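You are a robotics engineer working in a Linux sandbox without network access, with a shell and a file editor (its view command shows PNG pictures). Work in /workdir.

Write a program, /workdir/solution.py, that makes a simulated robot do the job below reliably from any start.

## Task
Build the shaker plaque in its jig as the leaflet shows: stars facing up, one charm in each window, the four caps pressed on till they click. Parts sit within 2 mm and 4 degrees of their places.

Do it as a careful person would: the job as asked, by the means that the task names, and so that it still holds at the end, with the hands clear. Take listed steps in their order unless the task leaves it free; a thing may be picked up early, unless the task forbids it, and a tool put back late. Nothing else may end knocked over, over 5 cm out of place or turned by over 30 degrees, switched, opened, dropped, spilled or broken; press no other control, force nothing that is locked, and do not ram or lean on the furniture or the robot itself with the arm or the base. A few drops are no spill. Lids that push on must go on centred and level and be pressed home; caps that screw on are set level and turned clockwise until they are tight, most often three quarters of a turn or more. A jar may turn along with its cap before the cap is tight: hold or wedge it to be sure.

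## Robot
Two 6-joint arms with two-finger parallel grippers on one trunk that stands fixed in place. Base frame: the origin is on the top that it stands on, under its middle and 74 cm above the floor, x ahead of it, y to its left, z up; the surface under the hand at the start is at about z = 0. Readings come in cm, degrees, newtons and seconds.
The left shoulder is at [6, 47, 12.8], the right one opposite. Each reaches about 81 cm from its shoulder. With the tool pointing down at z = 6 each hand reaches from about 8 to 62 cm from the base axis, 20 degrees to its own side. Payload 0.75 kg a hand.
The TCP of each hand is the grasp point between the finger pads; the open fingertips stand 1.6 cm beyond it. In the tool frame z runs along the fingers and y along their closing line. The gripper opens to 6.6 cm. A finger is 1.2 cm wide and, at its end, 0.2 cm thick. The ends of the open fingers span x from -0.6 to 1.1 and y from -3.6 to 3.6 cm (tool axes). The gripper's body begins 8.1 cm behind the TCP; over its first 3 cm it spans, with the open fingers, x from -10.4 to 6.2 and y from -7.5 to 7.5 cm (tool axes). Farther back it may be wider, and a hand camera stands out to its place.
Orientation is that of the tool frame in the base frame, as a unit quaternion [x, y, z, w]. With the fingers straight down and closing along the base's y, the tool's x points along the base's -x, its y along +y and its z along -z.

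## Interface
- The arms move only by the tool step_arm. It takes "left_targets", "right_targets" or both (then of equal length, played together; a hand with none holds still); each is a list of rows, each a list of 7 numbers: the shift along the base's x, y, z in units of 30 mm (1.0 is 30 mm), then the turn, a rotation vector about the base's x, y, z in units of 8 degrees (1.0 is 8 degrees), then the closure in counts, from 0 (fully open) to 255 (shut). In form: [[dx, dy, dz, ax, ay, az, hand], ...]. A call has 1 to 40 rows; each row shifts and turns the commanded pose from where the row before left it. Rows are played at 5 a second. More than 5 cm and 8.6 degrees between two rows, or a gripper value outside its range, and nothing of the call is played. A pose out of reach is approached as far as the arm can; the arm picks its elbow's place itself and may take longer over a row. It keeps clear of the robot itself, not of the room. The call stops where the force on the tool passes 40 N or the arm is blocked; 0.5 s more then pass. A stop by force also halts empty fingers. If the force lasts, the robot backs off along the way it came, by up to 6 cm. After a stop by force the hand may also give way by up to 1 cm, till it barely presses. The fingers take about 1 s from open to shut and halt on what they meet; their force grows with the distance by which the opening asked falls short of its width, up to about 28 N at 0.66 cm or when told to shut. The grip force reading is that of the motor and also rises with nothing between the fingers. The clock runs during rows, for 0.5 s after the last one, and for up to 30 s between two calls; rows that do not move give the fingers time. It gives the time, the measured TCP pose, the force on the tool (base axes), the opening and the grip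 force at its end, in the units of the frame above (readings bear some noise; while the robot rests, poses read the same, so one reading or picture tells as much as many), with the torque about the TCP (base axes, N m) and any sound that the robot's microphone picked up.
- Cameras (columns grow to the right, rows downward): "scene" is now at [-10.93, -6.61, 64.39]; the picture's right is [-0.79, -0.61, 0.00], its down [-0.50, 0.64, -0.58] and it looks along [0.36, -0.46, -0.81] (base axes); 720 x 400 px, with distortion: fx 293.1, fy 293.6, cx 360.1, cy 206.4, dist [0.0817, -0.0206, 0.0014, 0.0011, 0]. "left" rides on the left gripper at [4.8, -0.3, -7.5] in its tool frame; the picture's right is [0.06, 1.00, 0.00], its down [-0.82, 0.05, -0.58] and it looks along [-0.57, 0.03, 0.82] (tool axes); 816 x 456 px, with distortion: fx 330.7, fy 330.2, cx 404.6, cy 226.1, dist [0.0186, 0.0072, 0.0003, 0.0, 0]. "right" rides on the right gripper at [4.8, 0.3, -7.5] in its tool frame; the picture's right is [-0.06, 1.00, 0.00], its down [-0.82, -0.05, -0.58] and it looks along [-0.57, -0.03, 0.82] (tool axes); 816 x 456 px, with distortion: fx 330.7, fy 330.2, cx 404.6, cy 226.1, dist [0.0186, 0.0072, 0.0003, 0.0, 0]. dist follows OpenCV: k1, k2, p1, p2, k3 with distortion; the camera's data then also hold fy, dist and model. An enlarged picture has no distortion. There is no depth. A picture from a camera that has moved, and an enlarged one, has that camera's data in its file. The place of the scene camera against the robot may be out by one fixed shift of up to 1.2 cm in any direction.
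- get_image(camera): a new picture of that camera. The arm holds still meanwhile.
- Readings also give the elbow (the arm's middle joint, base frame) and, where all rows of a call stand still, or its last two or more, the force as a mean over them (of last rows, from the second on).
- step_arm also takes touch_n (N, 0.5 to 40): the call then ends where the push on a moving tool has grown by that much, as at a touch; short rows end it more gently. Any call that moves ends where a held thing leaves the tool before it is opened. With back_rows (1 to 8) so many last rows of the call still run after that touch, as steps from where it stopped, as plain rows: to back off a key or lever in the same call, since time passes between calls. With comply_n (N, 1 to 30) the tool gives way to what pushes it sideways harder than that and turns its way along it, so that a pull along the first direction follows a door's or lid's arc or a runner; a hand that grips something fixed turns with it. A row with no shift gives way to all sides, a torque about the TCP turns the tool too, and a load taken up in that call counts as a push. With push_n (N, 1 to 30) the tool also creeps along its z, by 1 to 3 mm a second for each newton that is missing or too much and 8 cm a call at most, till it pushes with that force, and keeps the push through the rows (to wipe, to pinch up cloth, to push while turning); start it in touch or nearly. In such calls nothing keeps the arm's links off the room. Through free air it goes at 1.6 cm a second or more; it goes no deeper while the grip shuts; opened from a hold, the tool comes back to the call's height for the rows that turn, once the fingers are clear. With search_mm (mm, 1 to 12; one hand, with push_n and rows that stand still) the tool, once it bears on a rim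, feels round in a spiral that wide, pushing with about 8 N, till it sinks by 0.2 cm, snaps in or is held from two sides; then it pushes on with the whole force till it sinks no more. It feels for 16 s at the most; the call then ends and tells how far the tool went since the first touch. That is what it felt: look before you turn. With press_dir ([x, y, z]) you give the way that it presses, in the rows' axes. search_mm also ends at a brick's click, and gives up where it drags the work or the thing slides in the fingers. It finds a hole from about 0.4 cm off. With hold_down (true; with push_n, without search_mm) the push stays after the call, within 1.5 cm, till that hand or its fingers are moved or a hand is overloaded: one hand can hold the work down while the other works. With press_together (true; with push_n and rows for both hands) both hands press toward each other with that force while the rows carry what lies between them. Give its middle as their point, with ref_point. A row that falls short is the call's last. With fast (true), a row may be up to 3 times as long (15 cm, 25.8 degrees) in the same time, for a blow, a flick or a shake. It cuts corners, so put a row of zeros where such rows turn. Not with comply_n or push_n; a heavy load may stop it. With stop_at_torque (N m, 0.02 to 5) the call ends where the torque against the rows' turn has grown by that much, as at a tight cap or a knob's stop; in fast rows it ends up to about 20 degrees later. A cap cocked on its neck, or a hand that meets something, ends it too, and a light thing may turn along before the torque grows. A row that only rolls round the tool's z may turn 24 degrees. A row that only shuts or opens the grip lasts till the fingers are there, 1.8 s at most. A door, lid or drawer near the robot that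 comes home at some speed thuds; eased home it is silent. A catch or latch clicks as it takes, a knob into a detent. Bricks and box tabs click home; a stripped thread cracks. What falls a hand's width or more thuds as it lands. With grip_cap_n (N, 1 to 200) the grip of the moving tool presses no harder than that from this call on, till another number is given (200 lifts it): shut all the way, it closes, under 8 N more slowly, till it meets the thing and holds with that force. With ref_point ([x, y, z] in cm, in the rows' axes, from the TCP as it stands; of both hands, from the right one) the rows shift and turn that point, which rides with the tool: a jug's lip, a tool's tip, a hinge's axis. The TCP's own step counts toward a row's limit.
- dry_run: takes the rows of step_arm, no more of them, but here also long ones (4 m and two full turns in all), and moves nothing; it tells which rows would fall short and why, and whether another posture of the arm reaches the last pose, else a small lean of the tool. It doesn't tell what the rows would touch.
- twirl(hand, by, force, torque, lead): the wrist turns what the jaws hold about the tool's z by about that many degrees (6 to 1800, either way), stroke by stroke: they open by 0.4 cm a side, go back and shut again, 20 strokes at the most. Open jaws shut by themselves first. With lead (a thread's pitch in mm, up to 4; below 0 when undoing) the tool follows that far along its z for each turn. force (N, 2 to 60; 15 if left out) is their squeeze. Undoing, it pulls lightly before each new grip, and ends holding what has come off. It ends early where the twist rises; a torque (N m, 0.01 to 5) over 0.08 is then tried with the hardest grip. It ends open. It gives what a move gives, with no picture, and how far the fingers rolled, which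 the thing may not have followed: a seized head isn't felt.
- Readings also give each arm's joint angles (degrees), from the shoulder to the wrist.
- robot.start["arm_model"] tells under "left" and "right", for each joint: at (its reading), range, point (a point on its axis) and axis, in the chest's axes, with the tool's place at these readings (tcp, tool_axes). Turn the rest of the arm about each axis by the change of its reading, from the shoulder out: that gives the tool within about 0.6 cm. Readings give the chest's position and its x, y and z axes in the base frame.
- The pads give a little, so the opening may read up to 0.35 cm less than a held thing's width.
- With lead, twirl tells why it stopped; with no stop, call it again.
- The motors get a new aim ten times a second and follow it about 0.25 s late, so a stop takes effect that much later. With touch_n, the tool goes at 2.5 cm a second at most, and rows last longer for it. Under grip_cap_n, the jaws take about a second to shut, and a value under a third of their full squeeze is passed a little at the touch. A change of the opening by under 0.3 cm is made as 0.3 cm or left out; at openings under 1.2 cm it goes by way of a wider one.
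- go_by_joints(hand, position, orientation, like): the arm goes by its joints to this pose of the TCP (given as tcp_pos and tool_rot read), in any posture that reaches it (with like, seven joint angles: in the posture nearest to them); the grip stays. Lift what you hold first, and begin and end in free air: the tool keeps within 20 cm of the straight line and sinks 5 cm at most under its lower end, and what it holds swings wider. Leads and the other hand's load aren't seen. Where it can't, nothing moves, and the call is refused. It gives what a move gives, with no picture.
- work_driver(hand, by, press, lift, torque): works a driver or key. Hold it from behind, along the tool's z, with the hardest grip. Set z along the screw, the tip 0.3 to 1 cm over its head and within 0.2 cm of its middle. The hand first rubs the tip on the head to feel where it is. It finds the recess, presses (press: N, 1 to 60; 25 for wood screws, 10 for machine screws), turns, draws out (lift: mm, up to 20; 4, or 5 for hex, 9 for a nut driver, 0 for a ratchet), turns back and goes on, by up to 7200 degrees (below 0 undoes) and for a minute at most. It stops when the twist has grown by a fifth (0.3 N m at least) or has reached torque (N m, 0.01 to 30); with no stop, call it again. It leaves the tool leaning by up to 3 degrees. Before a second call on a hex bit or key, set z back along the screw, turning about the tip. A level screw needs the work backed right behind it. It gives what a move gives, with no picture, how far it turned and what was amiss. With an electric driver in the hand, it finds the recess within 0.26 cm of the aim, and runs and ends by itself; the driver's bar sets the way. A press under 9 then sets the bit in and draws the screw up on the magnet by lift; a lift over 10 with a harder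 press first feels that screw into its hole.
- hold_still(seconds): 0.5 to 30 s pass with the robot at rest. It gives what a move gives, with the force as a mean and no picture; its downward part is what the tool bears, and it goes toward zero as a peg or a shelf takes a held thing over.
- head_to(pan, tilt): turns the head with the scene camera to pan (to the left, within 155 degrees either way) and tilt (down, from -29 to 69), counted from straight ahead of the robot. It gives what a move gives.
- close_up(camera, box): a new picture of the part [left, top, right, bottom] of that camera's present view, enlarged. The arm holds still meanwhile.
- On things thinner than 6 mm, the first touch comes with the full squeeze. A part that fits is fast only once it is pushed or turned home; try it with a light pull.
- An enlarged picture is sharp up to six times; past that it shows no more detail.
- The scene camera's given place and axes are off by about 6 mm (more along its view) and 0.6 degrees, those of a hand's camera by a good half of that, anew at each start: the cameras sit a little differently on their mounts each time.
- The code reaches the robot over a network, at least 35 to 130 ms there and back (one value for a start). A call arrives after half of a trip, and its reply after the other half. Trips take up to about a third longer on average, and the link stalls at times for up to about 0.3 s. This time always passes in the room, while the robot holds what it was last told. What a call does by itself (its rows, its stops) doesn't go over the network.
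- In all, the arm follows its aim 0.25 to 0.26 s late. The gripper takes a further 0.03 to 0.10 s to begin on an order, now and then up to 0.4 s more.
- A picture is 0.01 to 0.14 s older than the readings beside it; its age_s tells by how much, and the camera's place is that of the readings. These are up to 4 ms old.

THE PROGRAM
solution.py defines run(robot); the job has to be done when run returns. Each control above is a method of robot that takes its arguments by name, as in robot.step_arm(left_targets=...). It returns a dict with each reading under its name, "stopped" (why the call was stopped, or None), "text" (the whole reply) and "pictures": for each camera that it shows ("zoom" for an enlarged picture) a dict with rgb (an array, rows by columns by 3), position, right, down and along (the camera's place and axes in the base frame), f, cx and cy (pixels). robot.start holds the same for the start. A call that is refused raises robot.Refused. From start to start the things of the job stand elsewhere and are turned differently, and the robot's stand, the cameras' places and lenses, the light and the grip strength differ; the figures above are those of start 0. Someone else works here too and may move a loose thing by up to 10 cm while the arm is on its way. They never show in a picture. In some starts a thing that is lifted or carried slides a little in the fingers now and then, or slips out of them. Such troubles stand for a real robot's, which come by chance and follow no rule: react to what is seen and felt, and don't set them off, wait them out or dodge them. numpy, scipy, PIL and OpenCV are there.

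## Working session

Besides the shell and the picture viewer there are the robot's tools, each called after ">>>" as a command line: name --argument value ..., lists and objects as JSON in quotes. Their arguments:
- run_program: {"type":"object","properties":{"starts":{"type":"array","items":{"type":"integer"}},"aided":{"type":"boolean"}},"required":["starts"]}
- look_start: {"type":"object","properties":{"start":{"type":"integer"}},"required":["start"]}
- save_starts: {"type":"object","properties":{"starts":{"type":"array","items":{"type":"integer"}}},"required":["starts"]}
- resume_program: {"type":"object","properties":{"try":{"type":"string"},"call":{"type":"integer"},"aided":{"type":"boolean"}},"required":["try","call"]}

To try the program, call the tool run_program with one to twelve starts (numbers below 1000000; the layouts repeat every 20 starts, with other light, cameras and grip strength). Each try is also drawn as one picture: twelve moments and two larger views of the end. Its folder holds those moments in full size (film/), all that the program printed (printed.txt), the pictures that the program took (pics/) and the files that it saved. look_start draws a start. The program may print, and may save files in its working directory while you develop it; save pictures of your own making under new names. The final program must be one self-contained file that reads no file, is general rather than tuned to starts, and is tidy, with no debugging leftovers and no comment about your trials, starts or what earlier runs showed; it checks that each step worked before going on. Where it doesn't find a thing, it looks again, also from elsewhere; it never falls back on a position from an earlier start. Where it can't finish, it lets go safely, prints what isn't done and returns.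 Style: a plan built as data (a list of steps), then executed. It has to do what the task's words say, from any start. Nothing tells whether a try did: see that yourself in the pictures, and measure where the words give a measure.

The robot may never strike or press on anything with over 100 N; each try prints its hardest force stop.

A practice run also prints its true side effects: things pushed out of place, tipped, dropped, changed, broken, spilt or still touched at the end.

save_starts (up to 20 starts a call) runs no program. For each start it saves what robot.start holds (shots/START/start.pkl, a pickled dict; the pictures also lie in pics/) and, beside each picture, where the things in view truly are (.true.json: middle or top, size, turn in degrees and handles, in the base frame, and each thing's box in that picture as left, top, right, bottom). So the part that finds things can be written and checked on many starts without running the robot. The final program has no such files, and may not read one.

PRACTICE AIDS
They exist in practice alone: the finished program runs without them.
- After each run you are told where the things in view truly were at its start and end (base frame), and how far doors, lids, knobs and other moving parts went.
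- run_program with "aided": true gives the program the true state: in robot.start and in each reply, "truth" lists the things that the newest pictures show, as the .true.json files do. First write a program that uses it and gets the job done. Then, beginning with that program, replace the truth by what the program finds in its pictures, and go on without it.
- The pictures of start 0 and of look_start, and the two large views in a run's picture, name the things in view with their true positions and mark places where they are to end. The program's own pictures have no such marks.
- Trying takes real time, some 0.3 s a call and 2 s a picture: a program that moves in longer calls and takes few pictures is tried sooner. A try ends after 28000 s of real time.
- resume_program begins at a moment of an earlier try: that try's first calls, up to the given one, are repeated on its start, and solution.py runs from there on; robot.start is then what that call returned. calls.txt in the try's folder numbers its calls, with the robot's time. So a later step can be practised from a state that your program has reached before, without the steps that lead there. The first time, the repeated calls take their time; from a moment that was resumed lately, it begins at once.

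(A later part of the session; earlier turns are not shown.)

```bash
cd /workdir && cat src/3_arm.py
```

```text
# ---------------------------------------------------------------- the arm

JOINTS = [0, 1, 3, 4, 5, 6]     # waist, shoulder, elbow, forearm roll, wrist pitch, wrist roll
CAMERA_MOUNT = twist((4.795, 0.288, -7.491, -26.875, -28.52, 90.212))
HAND_IN_TOOL = shift(0.33, 0, 1.6)
FULL_OPENING, SHUT = 6.6, 255
SAG = np.array([0, 0.5, -0.2, 0, 0.7, 0])
RUN_UP = np.array([0.8, 1.9, 1.3, 1.4, -3.2, 1.2])
STICTION = np.array([0.12, 0, 0.33, 0.18, -0.29, 0.12])
STIFFNESS = np.array([43, 265, 227, 10, 37, 10])      # N m per radian
ASIDE = np.array([4, 22, 24, 0, 100, 4])
ELBOW_ROOM = 5.5        # how far the elbow may lean out to the side, where the wall is
ERROR_SPREAD = np.r_[1.5, 1.5, 0.5, 0.5, 0.5, 1.0, np.full(6, 2.5), 0.12, 0.12, 0.12, 0.5, 0.5, 0.5]


class Kinematics:
    def __init__(self, start, side):
        model, chest = start["arm_model"][side], np.array(start["chest position"])
        self.points = np.array(model["point"])[JOINTS] + chest
        self.axes = unit(np.array(model["axis"])[JOINTS])
        self.home = np.array(model["at"])[JOINTS]
        self.low, self.high = np.array(model["range"])[JOINTS].T
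        self.tool = pose(squared_up(model["tool_axes"]).T, model["tcp"] + chest)
        self.shoulder = self.points[1]

    def chain(self, joints):
        T, points, axes = np.eye(4), [], []
        for point, axis, angle in zip(self.points, self.axes, joints - self.home):
            points.append(apply(T, point))
            axes.append(T[:3, :3] @ axis)
            T = T @ shift(*point) @ turn(axis * angle) @ shift(*-point)
        return np.array(points), np.array(axes), T @ self.tool

    def forward(self, joints):
        return self.chain(joints)[2]

    def solve(self, target, joints):
        joints = np.array(joints, float)
        for _ in range(40):
            points, axes, tool = self.chain(joints)
            slopes = np.vstack([np.radians(np.cross(axes, tool[:3, 3] - points)).T, axes.T])
            step = np.linalg.solve(slopes.T @ slopes + 1e-4 * np.eye(6), slopes.T @ gap(target, tool))
            joints += step * min(1, 12 / (np.abs(step).max() + 1e-9))
            if np.abs(step).max() < 1e-3:
                break
        return joints

    def bearing(self, position):
        x, y = position[:2] - self.shoulder[:2]
        return np.degrees(np.arctan2(y, x))

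    def radius(self, position):
        return np.linalg.norm(position[:2] - self.shoulder[:2])


class Arm:
    """Moves the hand to true poses: it corrects for the readings' errors and for the joints' lag."""

    def __init__(self, robot, side):
        self.robot, self.side = robot, side
        self.kinematics = Kinematics(robot.start, side)
        self.errors = np.zeros(18)      # pose of the arm's foot, joint offsets, pose of the camera
        self.hand_in_camera = inverse(CAMERA_MOUNT) @ HAND_IN_TOOL
        self.finger_match = 0.0
        self.camera_biases = []
        self.sightings = []
        self.nudge = np.zeros(6)        # a correction that the next row takes along
        self.closure = 0.0
        self.clicks = self.slips = 0
        self.read(robot.start)
        self.aim = self.joints

    def read(self, reply):
        side = self.side
        self.reply = reply
        self.tool = pose(Rotation.from_quat(reply[side + "_tool_rot"]).as_matrix(), reply[side + "_tcp_pos"])
        self.joints = self.kinematics.solve(self.tool, np.array(reply[side + "_joint angles"])[JOINTS])
        self.opening = reply[side + "_gripper_width"]
        self.force = np.array(reply[side + "_ft_force"])
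        self.clicks += any(sound in str(reply.get("heard")) for sound in ("snap", "click"))
        self.slips += "left the tool" in str(reply.get("stopped"))

    # -- the calibrated model

    def camera_at(self, joints, errors=None):
        errors = self.errors if errors is None else errors
        foot = shift(*self.kinematics.shoulder)
        return (foot @ twist(errors[:6]) @ inverse(foot) @ self.kinematics.forward(joints + errors[6:12])
                @ CAMERA_MOUNT @ twist(errors[12:]))

    def hand_at(self, joints):
        return self.camera_at(joints) @ self.hand_in_camera

    @property
    def hand(self):
        return self.hand_at(self.joints)

    @property
    def goal(self):
        """Where the hand was last sent."""
        return self.hand_at(self.aim)

    def yaw_at(self, hand):
        """The hand's yaw, counted so that the wrist does not pass its stop."""
        bearing = self.kinematics.bearing(hand[:3, 3])
        return bearing + wrap(np.degrees(np.arctan2(-hand[0, 1], hand[1, 1])) - bearing)

    def joints_for(self, hand, near=None):
        if near is None:
            bearing = self.kinematics.bearing(hand[:3, 3])
            near = np.array([bearing, 5, 100, 0, 70, bearing - self.yaw_at(hand)])
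            near[[0, 5]] *= self.kinematics.axes[0, 2], 1
        foot = shift(*self.kinematics.shoulder)
        tool = (foot @ inverse(twist(self.errors[:6])) @ inverse(foot) @ hand
                @ inverse(CAMERA_MOUNT @ twist(self.errors[12:]) @ self.hand_in_camera))
        return self.kinematics.solve(tool, near + self.errors[6:12]) - self.errors[6:12]

    def elbow_is_clear(self, hand):
        elbow = self.kinematics.chain(self.joints_for(hand))[0][2]
        return abs(elbow[1]) < abs(self.kinematics.shoulder[1]) + ELBOW_ROOM

    def reaches(self, hand, least_bend=33):
        joints = self.joints_for(hand)
        return ((joints > self.kinematics.low + 6).all() and (joints < self.kinematics.high - 6).all()
                and joints[2] > least_bend and joints[4] > 12 and self.elbow_is_clear(hand)
                and np.abs(gap(self.hand_at(joints), hand)).max() < 0.05)

    def calibrate(self, joints, seen, known, covariance):
        """Takes in that a thing whose pose is known was seen at another pose from these joint angles."""
        doubt = covariance + np.diag(np.square([0.015] * 3 + [0.05] * 3))
        weights = np.linalg.cholesky(np.linalg.inv(doubt)).T
        self.sightings.append((joints, inverse(self.camera_at(joints)) @ seen, known, weights))
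        mount = gap(inverse(CAMERA_MOUNT) @ HAND_IN_TOOL @ inverse(self.hand_in_camera))

        def misfit(errors):
            misses = [w @ gap(inverse(T) @ self.camera_at(q, errors) @ local) for q, local, T, w in self.sightings]
            return np.concatenate(misses + [(errors - np.r_[np.zeros(12), mount]) / ERROR_SPREAD])

        self.errors = least_squares(misfit, self.errors, loss="soft_l1", f_scale=2, diff_step=None).x

    # -- moving

    def rows(self, aims, closures):
        tools = [self.kinematics.forward(aim - SAG) for aim in [self.aim, *aims]]
        steps = np.array([gap(b, a) for a, b in zip(tools, tools[1:])])
        steps[0] += self.nudge
        return np.c_[steps / (3, 3, 3, 8, 8, 8), closures].tolist()

    def play(self, aims, closures=None):
        """Sends joint aims as rows."""
        closures = [self.closure] * len(aims) if closures is None else closures
        for first in range(0, len(aims), 40):
            rows = self.rows(aims[first:first + 40], closures[first:first + 40])
            self.read(self.robot.step_arm(**{self.side + "_targets": rows}))
            short = re.search(r"out of reach.*?row (\d+)", self.reply["text"])
            last = first + (int(short.group(1)) if short else len(rows)) - 1
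            self.aim, self.closure, self.nudge = np.array(aims[last]), closures[last], np.zeros(6)
            if self.reply["stopped"]:
                self.aim, self.nudge = self.joints, gap(self.kinematics.forward(self.joints - SAG), self.tool)
                raise Setback(f"the arm stopped: {self.reply['stopped']}")
            if short:
                raise Setback("the arm cannot reach that far")

    def swing_aside(self):
        """Raises the outstretched arm and swings it to the front; from straight, its elbow may not bend."""
        self.aim = np.array(self.reply[self.side + "_joint angles"])[JOINTS]
        raised_up = np.r_[self.aim[0], ASIDE[1:5], self.aim[5]]
        self.play([*np.linspace(self.aim, raised_up, 16)[1:], *np.linspace(raised_up, ASIDE, 24), ASIDE])

    def lifted(self, hand, z=0.0):
        """The pose at least this high, moved towards the middle of the arm's range if it is out of reach."""
        hand = shift(z=max(z - hand[2, 3], 0)) @ hand
        outward = heading(self.kinematics.bearing(hand[:3, 3]))
        while not 30 < (radius := self.kinematics.radius(hand[:3, 3])) < 45 and not self.reaches(hand, 28):
            hand = shift(*outward * np.sign(38 - radius)) @ hand
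        return hand

    def may_go(self, hand):
        """Whether the arm reaches a pose from above and stays clear of the robot, with some room to spare."""
        if not self.reaches(hand) or not self.elbow_is_clear(shift(z=8) @ hand):
            return False
        inward = shift(*-0.6 * heading(self.kinematics.bearing(hand[:3, 3])))
        way = self.way(self.goal, self.lifted(hand, hand[2, 3] + 8), 100, 200) + [inward @ hand]
        rows = self.rows([self.joints_for(T) for T in way], [self.closure] * len(way))
        text = self.robot.dry_run(**{self.side + "_targets": rows})["text"]
        if "fall short" in text: note("   dry", len(rows), text)
        return "fall short" not in text or f"row {len(rows)}" not in text

    def way(self, start, end, speed, spin=35.0):
        """Hand poses, a row apart, with a gentle start and stop, in a straight line that bends round the arm's foot."""
        ends = start[:3, 3], end[:3, 3]
        yaws = self.yaw_at(start), self.yaw_at(end)
        leans = [gap(inverse(pointing_down(T[:3, 3], yaw)) @ T)[3:] for T, yaw in zip((start, end), yaws)]
        seconds = max(np.linalg.norm(ends[1] - ends[0]) / speed,
                      (abs(yaws[1] - yaws[0]) + np.linalg.norm(leans[1] - leans[0])) / spin)
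        count = int(seconds * 5 * 1.25) + 2
        pace = np.minimum(np.minimum(np.arange(count) + 0.5, np.arange(count)[::-1] + 0.5), max(count / 6, 0.5))
        nearest = min(24, *map(self.kinematics.radius, ends))
        poses = []
        for share in np.cumsum(pace) / pace.sum():
            position, yaw, lean = (a + share * (b - a) for a, b in (ends, yaws, leans))
            position += max(nearest - self.kinematics.radius(position), 0) * heading(self.kinematics.bearing(position))
            poses.append(pointing_down(position, yaw) @ turn(lean))
        return poses

    def move(self, *targets, speed=12.0):
        joints, start, aims = self.aim, self.goal, []
        for target in targets:
            for hand in self.way(start, target, speed):
                joints = self.joints_for(hand, joints)
                aims.append(joints)
            start = target
        self.play(aims + aims[-1:] * 2)

    def rise(self, z, speed=8.0):
        if self.goal[2, 3] < z - 0.1:
            self.move(self.lifted(self.goal, z), speed=speed)

    def travel(self, target, height, speed=12.0):
        """Goes to a pose, crossing the table no lower than this height."""
        start, stops = self.goal, []
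        if distance(start, target) > 1.5 or abs(self.yaw_at(start) - self.yaw_at(target)) > 10:
            stops = [self.lifted(T, height) for T in (start, target) if T[2, 3] < height - 0.2]
        self.move(*stops, target, speed=speed)
        if np.linalg.norm(gap(self.hand, target)[:3]) > 3:
            self.aim = self.joints
            raise Setback("the arm did not get there")

    def off_course(self, target, span=0.0):
        """How far sinking would take the hand past a pose, and points that far along the hand's x."""
        probes = np.array([(-span, 0, 0), (span, 0, 0)])
        misses = apply(self.hand, probes) - apply(target, probes)
        slope = self.shoulder_slope()[:3]
        return np.linalg.norm(misses - misses[:, 2:] * slope / slope[2], axis=1).max()

    def settle(self, target, tolerance, span=0.0, tries=14):
        """Brings the hand onto a pose in free air, ready to sink from there.

        The joints stick, so each try comes in from above and from the same side, leaves all joints but
        the shoulder free of strain, and corrects the miss of the try before. The first try stays higher.
        """
        remaining = gap(target, self.goal)
        if np.linalg.norm(remaining[:3]) > 3.5 or np.linalg.norm(remaining[3:]) > 4:
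            self.move(shift(z=1.5) @ target, speed=6)
        run_up = [STICTION - RUN_UP * share for share in np.r_[0.5, 1, 1, np.linspace(0.88, 0, 8), 0]]
        for attempt in range(tries):
            goal = target if attempt or abs(self.hand[2, 3] - target[2, 3]) < 0.3 else shift(z=0.8) @ target
            joints = self.joints_for(goal, self.joints)
            self.play([joints + offset for offset in run_up + [0, 0]])
            miss, off = gap(self.hand, goal), self.off_course(goal, span)
            note("   try", miss, off)
            if np.abs(miss).max() > 4 or (miss[2] > 0.15 and self.force[2] > 6):
                raise Setback("something is in the way of the hand")
            level = abs(miss[2]) + span * np.radians(np.linalg.norm(miss[3:5])) < 0.18
            if goal is target and level and off < tolerance * (1 + attempt / tries):
                return
            self.nudge = gap(self.kinematics.forward(joints), self.tool) * max(0.75 ** attempt, 0.4)
        if off > 4 * tolerance or abs(miss[2]) > 0.5:
            raise Setback("the hand did not line up")

    def sink(self, depth):
        """Lowers the hand by the shoulder alone, so that the other joints stay where they stick."""
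        step = np.eye(6)[1] * depth / -self.shoulder_slope()[2]
        count = max(int(abs(depth) / 0.08), 2)
        self.play([self.aim + step * share for share in np.r_[np.arange(1, count + 1) / count, 1]])

    def shoulder_slope(self, joints=None):
        joints = self.joints if joints is None else joints
        return gap(self.hand_at(joints + np.eye(6)[1]), self.hand_at(joints))

    def over(self, target, height):
        """The pose from which sinking by this height leads onto the target."""
        joints = self.joints_for(target)
        return self.hand_at(joints + np.eye(6)[1] * height / self.shoulder_slope(joints)[2])

    def sink_to(self, z):
        """Sinks to a height without forcing the way, and returns how far above it the hand stays."""
        force = self.force[2]
        for most in (2.0, 0.2):
            if self.hand[2, 3] - z > 0.06 and self.force[2] < force + 5:
                self.sink(min(self.hand[2, 3] - z, most))
        return self.hand[2, 3] - z

    def press(self, forces):
        """Pushes straight down with these forces in turn until something clicks, then eases off."""
        points, axes, _ = self.kinematics.chain(self.joints + self.errors[6:12])
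        levers = np.cross(axes, self.hand[:3, 3] - points)[:, 2] / 100
        rest, per_newton, clicks = self.aim, np.degrees(-levers / STIFFNESS), self.clicks
        for force in forces:
            self.play([rest + per_newton * force] * 3)
            note("   press", force, self.hand[:3, 3], self.force, self.clicks)
            if self.clicks > clicks or self.force[2] > 34:
                break
        self.play([rest + per_newton * force * share for share in (0.7, 0.4, 0.15, 0.15)])

    def drag(self, way):
        """Moves the fingertips, which bear lightly on something, this far on the level."""
        start, goal, rest, asked = self.hand[:3, 3], self.goal, self.aim, np.zeros(3)
        for _ in range(14):
            left = (start + way - self.hand[:3, 3]) * (1, 1, 0)
            note("   drag", left, asked, self.force, self.hand[2, 3])
            if left @ unit(way) < 0.03 or np.linalg.norm(asked - way + left) > 1.5:
                break
            asked += unit(left) * np.clip(0.7 * np.linalg.norm(left), 0.1, 0.35)
            self.play([self.joints_for(shift(*asked) @ goal, rest)] * 2)
        self.play([self.joints_for(shift(*(self.hand[:3, 3] - start) * (1, 1, 0)) @ goal, rest)] * 2)

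    def is_pinching(self):
        """Whether something keeps the fingers from closing as far as they were told."""
        return self.opening > FULL_OPENING * (1 - self.closure / SHUT) + 0.25

    def set_opening(self, opening, rows=3):
        closure = SHUT * (1 - np.clip(opening, 0, FULL_OPENING) / FULL_OPENING)
        closures = list(np.linspace(self.closure, closure, rows + 1)[1:]) + [closure]
        self.play([self.aim] * len(closures), closures)

    # -- looking

    def find_fingers(self, view):
        """Learns where the fully open fingers are in front of the camera, if this view is the best so far."""
        starts = [None] + [(x, y, z, 0, 0, 0) for x in (-0.6, 0.6) for y in (-0.6, 0.6) for z in (-0.6, 0.6)]
        fit = fit_pose([view], lambda eye: finger_edges(FULL_OPENING),
                       view.pose @ inverse(CAMERA_MOUNT) @ HAND_IN_TOOL, [0.5] * 3 + [0.3] * 3,
                       (1.0, 0.7, 0.4, 0.2, 0.1, 0.06), starts)
        if fit.agreement[0] > self.finger_match:
            self.finger_match, self.hand_in_camera = fit.agreement[0], inverse(view.pose) @ fit.poses[0]

    def view(self, picture, find_fingers=False):
        tool = camera_pose(picture) @ inverse(CAMERA_MOUNT)
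        self.camera_biases.append(gap(self.tool, tool))
        joints = self.kinematics.solve(displaced(tool, np.median(self.camera_biases, axis=0)), self.joints)
        view = View(picture, self.camera_at(joints))
        if find_fingers:
            self.find_fingers(view)
        view.joints, view.hand = joints, self.hand_at(joints)
        for hull in FINGER_HULLS:
            for side in (1, -1):
                view.cover(apply(view.hand, (hull + (0, self.opening / 2, 0)) * (1, side, 1)), 0.08)
        return view

    def look(self, find_fingers=False):
        return self.view(self.robot.get_image(camera=self.side)["pictures"][self.side], find_fingers)

    def zoom(self, wide, points):
        return self.view(self.robot.close_up(camera=self.side, box=wide.box(points))["pictures"]["zoom"])
```

```bash
cd /workdir && sed -n 1,450p src/4_job.py
```

```text
# ---------------------------------------------------------------- the plaque in its jig

CHARMS = {STAR: -4, HEART: 0, DISC: 4}      # where each one's window is along the plaque
SPINS_ON_EDGE = {STAR: (0,), HEART: (180, 47, -47), DISC: (0,)}     # at which each one can stand on its edge
POST_PLAY = (-0.1, -0.05, 0, 0.05, 0.1)
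SIDES = [np.array([(x, y, 0) for x in np.arange(-4.5, 4.6, 0.5)]) for y in (-2.05, 2.05)]     # solid in every layer
ENDS = [np.array([(end * x, y, 0) for x in (6.1, 7.5) for y in np.arange(-1, 1.1, 0.25)]) for end in (-1, 1)]


class Plaque:
    """What has been built so far."""

    def __init__(self, jig):
        self.jig = self.back = jig
        self.layers = []
        self.caps = []

    @property
    def top(self):
        return BACK_TOP + sum(layer.height for layer in self.layers)

    def seat(self, layer):
        return self.back @ shift(z=seat_height(layer))

    def cap_seat(self, index):
        return self.back @ shift(*POSTS[index], self.top)

    def post_under(self, cap):
        """The index of the post that a cap sits on, or None."""
        if cap[2, 3] < POST_TOP - 0.2 and tilt_of(cap) < 15:
            return next((i for i in range(len(POSTS)) if distance(cap, self.cap_seat(i)) < 0.5), None)

    def ground(self, points, margin=0.0):
        """The height of the table, the jig or the plaque under these points; margin widens all that stands up."""
        x, y = np.abs(apply(inverse(self.back), points)[:, :2]).T
        z = np.where((x < 10 + margin) & (y < 4 + margin), JIG_TOP, 0.0)
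        z[(x < 8 + margin) & (y < 2.5 + margin)] = self.top
        if self.layers[-1:] in ([SPACER], [FRONT]):
            z[np.maximum(np.minimum(x, np.abs(x - 4)), y) < WINDOW / 2 - margin] -= self.layers[-1].height
        z[np.hypot(x - POSTS[-1, 0], y - POSTS[-1, 1]) < POST_RADIUS + margin] = POST_TOP
        for cap in self.caps:
            z[np.linalg.norm(points[:, :2] - cap[:2, 3], axis=1) < CAP.radius + margin] = self.top + CAP.height
        return z

    def clash(self, points, margin=0.1):
        """How deep these points go into the table, the jig or the plaque."""
        return max((self.ground(points, margin) - points[:, 2]).max(), 0)

    def may_bear(self, part, place, slack):
        """Whether a loose part could lie like this."""
        middle = part.middle(place)[None]
        if middle[0, 2] < self.ground(middle, -0.5)[0] - slack:
            return False
        lowest = apply(place, part.corners())[:, 2].min()
        if part.is_layer:
            return lowest > -slack and not self.pierces(part, place, slack)
        return -slack < lowest < self.ground(middle, part.radius + 0.3)[0] + slack

    def pierces(self, layer, place, slack):
        """Whether a post would stick through a layer where it is solid."""
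        feet, tips = (apply(inverse(place) @ self.back, raised(POSTS, z)) for z in (0, POST_TOP))
        crossings = tips - (tips - feet) * tips[:, 2:] / (tips - feet)[:, 2:]
        return any(layer.depth_at(point) > slack - 0.15 for point in crossings[tips[:, 2] > slack + 0.1])

    def shape_of(self, part, place):
        """A part's edges near a place, without those that the jig hides if the part lies beside it."""
        if part.is_layer or self.ground(part.middle(place)[None])[0] > 0:
            return part.edges
        return lambda eye: unhidden(part.edges(eye), eye, (-10, -4, 0), (10, 4, JIG_RIM), inverse(self.jig) @ place)

    def fit(self, views, guess, spread, reaches):
        """Fits the jig and the plaque's back, which has a little play in it."""
        def place(values):
            jig = guess @ twist(values[:6])
            return [jig, jig @ flat(values[6], values[7], 0, values[8])]

        shapes = [lambda eye: jig_edges(eye, self.top), lambda eye: post_edges(eye, self.top)]
        return fit_edges(views, shapes, place, np.r_[spread, 0.05, 0.05, 0.3], reaches)

    def seated_pose(self, layer, views):
        """Where a layer on the posts is, as these views show it."""
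        fit = fit_pose(views, layer.edges, self.seat(layer), (0.2, 0.2, 0.1, 0.15, 0.15, 0.4),
                       (0.35, 0.22, 0.12, 0.06))
        note("seated", fit.agreement, fit.values)
        return fit.poses[0] if fit.agreement[0] > 0.5 else self.seat(layer)

    def post_tip(self, index, views):
        """The tip of a post, as a wide and an enlarged view show it."""
        post = self.seated_pose(FRONT, views) @ shift(*POSTS[index], -seat_height(FRONT))
        fit = fit_pose(views[1:], lambda eye: post_edges(eye, self.top, [(0, 0)]), post,
                       (0.1, 0.1, 0.01, 0.01, 0.01, 0.01), (0.06, 0.04, 0.03),
                       [(x, y, 0, 0, 0, 0) for x in POST_PLAY for y in POST_PLAY])
        note("post", fit.agreement, fit.values)
        return (fit.poses[0] if fit.agreement[0] > 0.6 else post) @ shift(z=POST_TOP)

    def is_on_posts(self, layer, place):
        miss = gap(aligned(layer, place, self.seat(layer)), self.seat(layer))
        highest_hole = apply(place, raised(POSTS, 0))[:, 2].max()
        return np.abs(miss[:2]).max() < 0.5 and abs(miss[5]) < 2 and highest_hole < POST_TOP - 0.2

    def is_seated(self, layer, place):
        highest_corner = apply(place, raised(PLATE, 0))[:, 2].max()
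        return self.is_on_posts(layer, place) and highest_corner < seat_height(layer) + 0.3

    def shows_pane(self, view, place):
        """Whether the spacer is tinted wherever a pane at this place covers it; one that hangs above tints it more."""
        chart = Chart([view], self.back[:2, 3] - 9, self.back[:2, 3] + 9, self.top, 6)
        covered = chart.shadow(PANE, place, 0)
        strips = [apply(self.back, strip) for strip in SIDES + ENDS]
        tints = [-np.median(chart.values(chart.red, s)) for s in strips if chart.values(covered, s).mean() > 0.8]
        if not tints:
            return True
        hangs = np.median(tints) > 0.09
        return min(tints) > max(0.015, 0.3 * np.median(tints)) and not (hangs and self.is_seated(PANE, place))


def is_toppled(place):
    return tilt_of(place) > 50


def is_in_window(place, window):
    return distance(place, window) < 2 and place[2, 3] < window[2, 3] + SPACER.height - 0.2 and not is_toppled(place)


def aligned(part, place, like):
    """The place, turned by one of the part's symmetries to come nearest to another pose."""
    turned = wrap(yaw_of(inverse(place) @ like))
    return place @ turn((0, 0, part.symmetry * round(turned / part.symmetry) if part.symmetry else turned))


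def tumbles(part):
    """The ways in which a dropped part may have turned about its middle."""
    if part.is_layer:
        turns = [turn((roll, pitch, 0)) for roll in (0, -22, 22, -45, 45) for pitch in (0, -8, 8)]
    elif part is CAP:
        turns = [np.eye(4), FLIP] + [turn(tilt * heading(yaw)) for tilt in (90, 140) for yaw in range(0, 360, 30)]
    else:
        turns = [np.eye(4)] + [turn(22 * heading(yaw)) for yaw in range(0, 360, 45)]
        turns += [turn(yaw * UP) @ turn((90, 0, 0)) @ turn(spin * UP)
                  for yaw in range(0, 180, 20) for spin in SPINS_ON_EDGE[part]]
    return [shift(z=part.height / 2) @ T @ shift(z=-part.height / 2) for T in turns]


# ---------------------------------------------------------------- grips

@dataclass(eq=False)
class Grip:
    """A way to hold a part."""
    width: float
    hand: np.ndarray    # the hand's pose in the part's axes
    cost: float = 0.0
    slack: float = 0.35     # how much narrower the part may turn out to be

    @property
    def opening(self):
        return min(self.width + 1.6, FULL_OPENING)

    @property
    def clenched(self):
        """The opening to ask for. Wide grips stop short, so as not to rake over the plaque after a slip."""
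        return self.width - self.slack - 0.55 if self.width > 2 else 0.0


def tip_drop(lean):
    """How far the lower corner of a leaning fingertip lies under its middle."""
    return 0.5 * abs(np.sin(np.radians(lean)))


LEANS = (0, 10, 20, 30, 42, -10, -20, -30)
SETTING_LEANS = range(-24, 49, 6)
PUSHING_LEAN = 25
ROUND = range(0, 360, 15)
ACROSS = [Grip(5.0, pointing_down((0, 0, 0.05), yaw)) for yaw in (0, 180)]
GRIPS = {
    BOARD: ACROSS,
    SPACER: [Grip(4.8, pointing_down((0, 0, 0.4), yaw, lean)) for yaw in (-90, 90) for lean in (0, -10, -20)],
    PANE: ACROSS,
    FRONT: ACROSS,
    STAR: [Grip(2.25, pointing_down(0.165 * heading(yaw + 90) + 0.55 * UP, yaw + flip, lean))
           for yaw in range(0, 360, 72) for flip in (0, 180) for lean in LEANS],
    HEART: [Grip(2.08, pointing_down((0, 0, 0.55), yaw, lean)) for yaw in (0, 180) for lean in LEANS]
           + [Grip(2.3, pointing_down((0, 0.4, 0.55), yaw, lean), 60) for yaw in (-90, 90) for lean in LEANS],
    DISC: [Grip(2.3, pointing_down((0, 0, 0.55), yaw, lean)) for yaw in ROUND for lean in LEANS],
    CAP: [Grip(1.44, pointing_down((0, 0, depth + tip_drop(lean)), yaw, lean), cost)
          for yaw in ROUND for lean in LEANS for depth, cost in ((0.15, 0), (0.55, 50))],
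}
GRIPPER_BODY = np.array([(x, side * y, z) for side in (-1, 1)
                         for x, y, z in ((0, 7.5, -9.7), (-10.4, 3, -9.7), (6.2, 3, -9.7), (0, 5.8, -5))])
FINGER_ROOM = np.array([(x, y, 0) for x in np.linspace(-1.1, 0.9, 6) for y in np.linspace(0.3, 2, 6)])


def toppled_grips(part, place):
    """Grips on a part that is not upright; the cheap ones lean so that the wrist can then stand it up."""
    middle = apply(place, (0, 0, 0.55))
    to_top = np.degrees(np.arctan2(place[1, 2], place[0, 2]))
    grips = []
    for yaw, lean in product(ROUND, LEANS):
        hand = inverse(place) @ pointing_down(middle, to_top + yaw, lean) @ shift(z=0.3)
        width = np.ptp(apply(inverse(hand), part.corners())[:, 1])
        excess = max(width - 2 * part.radius, 0)
        tilt = min(tilt_of(pointing_down(middle, 0, other) @ inverse(hand)) for other in SETTING_LEANS)
        grips.append(Grip(width - excess + 0.26, hand, 6 * max(tilt, 20) + 300 * excess, slack=0.7))
        if part is not CAP and yaw % 180 == 90:     # by its faces, a charm comes out of a window
            grips.append(Grip(part.height + 0.2, hand @ shift(z=-0.85), 300))
    return grips


def best_push(charm, place, window):
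    """Which way to push a charm towards its window's middle, and where its rim has room for the fingertips."""
    top = apply(place, (0, 0, charm.height))
    rim = apply(place, chain_edges(raised(charm.outline, charm.height), 0.05, ANY)[:, :3]) - top
    wanted = unit((window[:3, 3] - top) * (1, 1, 0))
    pushes = []
    for yaw in range(0, 360, 5):
        along, across = heading(yaw), heading(yaw + 90)
        point = top + along * (rim @ along)[np.abs(rim @ across) < 0.22].min()
        heels = apply(inverse(window), [point - 0.55 * along + side * across for side in (-0.25, 0.25)])
        pushes.append((along @ wanted - 1.5 * max(np.abs(heels[:, :2]).max() - WINDOW / 2, 0), yaw, point))
    return max(pushes, key=lambda push: push[0])[1:]


def gripper_points(width, opening):
    """Points of the gripper's body, and of the space that the fingers sweep between these openings."""
    finger = np.array([(x, y, -h) for h in (0, 0.4, 0.8, 1.3, 2, 3, 4)
                       for x in np.linspace(-0.5 - 0.4 * h, 0.5 + 0.19 * h, 5)
                       for y in np.linspace(width / 2 + 0.11 * h, opening / 2 + 0.2 + 0.46 * h, 5)])
    return np.vstack([finger, finger * (1, -1, 1), GRIPPER_BODY])


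@dataclass
class Sighting:
    """A part as the hand camera saw it, with a chart of what else lies round it."""
    place: np.ndarray
    views: list = None
    chart: Chart = None
    clutter: np.ndarray = None

    def crowding(self, hand, width):
        """The share of the room for the fingers that other things take up."""
        if self.chart is None:
            return 0.0
        finger = FINGER_ROOM + (0, width / 2, 0)
        return self.chart.values(self.clutter, apply(hand, np.vstack([finger, finger * (1, -1, 1)]))).mean()


@dataclass
class Load:
    """A part in the fingers."""
    part: Part
    grip: Grip
    held: np.ndarray        # its pose in the hand's frame
    slips_before: int


# ---------------------------------------------------------------- the job

TRAVEL_HEIGHT = 8.0
CARRY_HEIGHT = POST_TOP + 1.5
PARKED = pointing_down((29, -46, 29), 0)
CALIBRATION_POSES = (   # where the fingertips are from the jig's middle; the hand's yaw and lean
    ((0, -7, 15), 90, 0), ((0, -6, 8), 90, 0), ((3, -6, 10), 130, 0), ((-3, -3, 10), 45, 0), ((0, 0, 9), 0, 0),
    ((-4, 0, 14), 0, 15), ((0, 7, 9), -70, 0),
)
LOOKOUTS = ((28, -30, 90), (24, -24, 0), (28, -45, 0), (22, -14, 90), (34, -12, 45), (18, -26, 90), (32, -40, -45),
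            (34, -18, 170), (30, -12, -70))
OTHER_HEIGHTS = (0.0, 0.7, 1.5, 2.3, 3.2, 4.0, 4.7)
LOOSE_SPREAD = (0.4, 0.4, 0.5, 9, 9, 6)
CAP_AIMS = ((-0.07, 0), (-0.17, 0), (-0.08, 0.1), (-0.08, -0.1), (0.04, 0))    # along and across the arm
THREADING_YAW = {BOARD: 90, SPACER: 0, PANE: 90, FRONT: 90}
ATTEMPTS = 12


def viewpoint(part, place, yaw):
    """A hand pose from which the camera sees the whole of a long part."""
    behind = -((apply(place, part.corners()) - place[:3, 3]) @ heading(yaw)).min()
    height = max(TRAVEL_HEIGHT, place[2, 3] + 6)
    return pointing_down(place[:3, 3] * (1, 1, 0) - max(behind - 3.8, 0) * heading(yaw) + height * UP, yaw)


class Job:
    def __init__(self, robot):
        self.robot = robot
        self.arm = Arm(robot, "right")
        self.room = self.plaque = None
        self.leads = {}         # for each part, the places at which it may lie
        self.homes = {}         # for each part, where it was first picked up
        self.load = None
        self.failed_grips = []  # hand poses at which no part was got hold of
        self.clicks_before = 0
        self.upset = False      # a step broke off, and the hand is not yet empty and clear

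    # -- getting ready

    def clear_view(self):
        """Takes the left arm away if it reaches over the table, and parks the right one."""
        left = Arm(self.robot, "left")
        left.read(self.arm.reply)
        if left.tool[1, 3] < 30:
            left.swing_aside()
        if left.tool[1, 3] < 30:
            raise Setback("the left arm is in the way")
        self.park()

    def park(self):
        self.arm.travel(PARKED, 16, speed=16)

    def survey(self):
        views = head_views(self.robot)
        self.room = Room(views)
        self.plaque = Plaque(self.room.jig)
        for part in GRIPS:
            self.leads[part] = self.spot(views, part, len(POSTS) if part is CAP else 1)

    def calibrate(self):
        arm, jig = self.arm, self.plaque.jig
        for offset, yaw, lean in CALIBRATION_POSES:
            arm.travel(pointing_down(jig[:3, 3] + offset, yaw, lean), TRAVEL_HEIGHT)
            view = arm.look(find_fingers=True)
            chart = Chart([view], jig[:2, 3] - 16, jig[:2, 3] + 16, JIG_TOP, 5)
            _, guess = chart.find(JIG, yaw_of(jig) + np.arange(-10, 11, 2))[0]
            fit = self.plaque.fit([view], guess, (0.7, 0.7, 0.7, 3, 3, 3), (1.2, 0.8, 0.5, 0.3, 0.15, 0.1))
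            note("calib", fit.agreement, gap(fit.poses[0], jig), fit.values[6:], arm.finger_match)
            if fit.agreement[0] > 0.5:
                arm.calibrate(view.joints, fit.poses[0], jig, np.linalg.inv(fit.information)[:6, :6])
        note("errors", arm.errors)
        if len(arm.sightings) < 5 or arm.finger_match < 0.6:
            raise Setback("the hand camera does not make out the jig and the fingers")

    # -- looking at parts

    def lookalikes(self, chart, part):
        """A mask of the cells taken up by known things that could pass for a loose part."""
        mask = np.zeros(chart.seen.shape, bool)
        if part is CAP:
            for place in self.plaque.caps:
                mask |= chart.shadow(CAP, place, 0.3)
            for place in [] if self.plaque.layers else self.leads[STAR]:
                mask |= chart.shadow(STAR, place, 0.3)
        return mask

    def spot(self, views, part, count):
        """The places at which a part most likely shows in these views of the table."""
        chart = table_chart(views, part)
        found = chart.find(part, count=count, ignore=self.room.big_things(chart) | self.lookalikes(chart, part))
        note("spot", part.name, [(round(s, 2), T[:2, 3].round(1).tolist(), round(yaw_of(T))) for s, T in found])
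        likely = max(0.12 if part.is_layer else 0.3, 0.5 * found[0][0])
        return [place for score, place in found if score > likely]

    def measure(self, part, guess):
        """Looks for a part near a place from where the hand is. Returns a Sighting, or None."""
        arm, plaque = self.arm, self.plaque
        wide = arm.look()
        reach = part.radius + (4 if part.is_layer else 3)

        def by_colour(z):
            chart = Chart([wide], guess[:2, 3] - reach, guess[:2, 3] + reach, z + part.height,
                          6 if part.is_layer else 16)
            return chart, *chart.find(part, ignore=self.lookalikes(chart, part))[0]

        def by_edges(starts, spread):
            fits = [fit_pose(views[-1:], plaque.shape_of(part, T), T, spread, (0.5, 0.3, 0.15, 0.08, 0.04))
                    for T in starts]
            return [fit for fit in fits if plaque.may_bear(part, fit.poses[0], 0.4) and looks_right(fit.poses[0])]

        def looks_right(place):
            if part is PANE:
                return plaque.shows_pane(wide, place)   # the spacer's edges pass for the pane's
            if part is CAP and lacks_bore(views[-1], place):
                return False
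            return part.is_layer or chart.coverage(part, place, self.lookalikes(chart, part)) > 0.45

        def convinces(fit):
            # From above, a toppled cap looks much like an upright one.
            in_doubt = part is CAP and not is_toppled(fit.poses[0]) and plaque.post_under(fit.poses[0]) is None
            return fit.agreement[0] > (0.9 if in_doubt else 0.76)

        chart, score, seen = by_colour(part.righted(guess)[2, 3])
        if score < (0.05 if part.is_layer else 0.15):
            return None
        views = [wide] if part.is_layer else [wide, arm.zoom(wide, apply(seen, part.corners() * 1.8))]
        seats = [shift(z=0.1) @ plaque.cap_seat(i) for i in range(len(POSTS)) if part is CAP]
        plain = by_edges([seen, guess] + [T for T in seats if distance(T, seen) < 1.5], (0.3, 0.3, 0.165, 0.3, 0.3, 4))
        fits = list(filter(convinces, plain))
        if not fits:
            places = [by_colour(z)[2] for z in OTHER_HEIGHTS]
            if part.is_layer and distance(guess, plaque.back) < 4:
                places += [plaque.back @ shift(z=z) for z in OTHER_HEIGHTS]
            starts = [guess] + [place @ tumble for place in places for tumble in tumbles(part)]
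            others = by_edges([T for T in starts if plaque.may_bear(part, T, 0.8)], LOOSE_SPREAD)
            others.sort(key=lambda fit: -fit.agreement[0])
            others += by_edges([fit.poses[0] for fit in others[:12]], LOOSE_SPREAD)
            fits = plain + [fit for fit in others if all(fit.agreement[0] > p.agreement[0] + 0.06 for p in plain)]
        fit = max(fits, key=lambda fit: fit.agreement[0], default=None)
        if fit: note("measure", part.name, score, fit.agreement, len(fits), fit.poses[0][:3, 3], yaw_of(fit.poses[0]), tilt_of(fit.poses[0]))
        if fit is None or fit.agreement[0] < 0.6:
            return None
        place = fit.poses[0]
        face = place @ shift(z=CAP.profile[1][1])
        if part is CAP and not is_toppled(place) and shows_bore(views[-1], face):
            place = face @ FLIP
        place = aligned(part, level(place) if tilt_of(place) < 2 else place, guess)
        clutter = chart.seen & ((chart.vividness > 0.15) | (chart.light > 0.3)) & ~chart.shadow(part, place, 0.3)
        return Sighting(place, views, chart, clutter & ~chart.shadow(JIG, plaque.jig, 0.3))

    def scout(self, part, x, y, yaw):
        """The places at which the hand camera sees a part from high over the table, the nearest first."""
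        self.arm.travel(self.arm.lifted(pointing_down((x, y, 17), yaw)), TRAVEL_HEIGHT)
        ahead = shift(x, y) @ shift(*7 * heading(yaw))
        return sorted(self.spot([self.arm.look()], part, 3 if part is CAP else 1), key=lambda T: distance(T, ahead))

    def places_to_look(self, part):
        """Yields where a part may be: where it was last seen, round there, as the head sees it, anywhere."""
        leads = self.leads[part]
        while leads:
            last = leads.pop(0)
            yield last
            yaw = self.arm.kinematics.bearing(last[:3, 3])
            x, y, _ = last[:3, 3] - 7 * heading(yaw)
            yield from (place for place in self.scout(part, x, y, yaw) if distance(place, last) < 14)
        self.park()
        yield from self.spot(head_views(self.robot), part, 1 if part.is_layer else 4)
        for lookout in LOOKOUTS:
            yield from self.scout(part, *lookout)

    def hovering(self, hand):
        """A pose within reach, raised as far as it takes to keep the open fingers clear of the jig and the plaque."""
        fingers = apply(shift(z=-0.8) @ hand, gripper_points(FULL_OPENING - 1.5, FULL_OPENING + 1.5))
        return self.arm.lifted(shift(z=self.plaque.clash(fingers)) @ hand)

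    def go_and_measure(self, part, guess):
        arm = self.arm
        upright = level(guess) if part.is_layer else part.righted(guess)
        grip = self.choose_grip(part, Sighting(upright))
        if grip is None:
            return None
        hand = upright @ grip.hand
        lookout = viewpoint(part, guess, arm.yaw_at(hand)) if part.is_layer else hand @ shift(z=-7.5)
        arm.travel(self.hovering(lookout), TRAVEL_HEIGHT)
        return self.measure(part, guess)

    def find(self, part):
        """Goes over a loose part and measures it."""
        for guess in self.places_to_look(part):
            sighting = self.go_and_measure(part, guess)
            if sighting and part.is_layer and np.linalg.norm(gap(sighting.place, guess)[:3]) > 2:
                sighting = self.go_and_measure(part, sighting.place)
            if sighting:
                self.leads[part] = [sighting.place] + [T for T in self.leads[part] if distance(T, sighting.place) > 2]
                return sighting
        raise Setback(f"the {part.name} is nowhere to be seen within reach")
```

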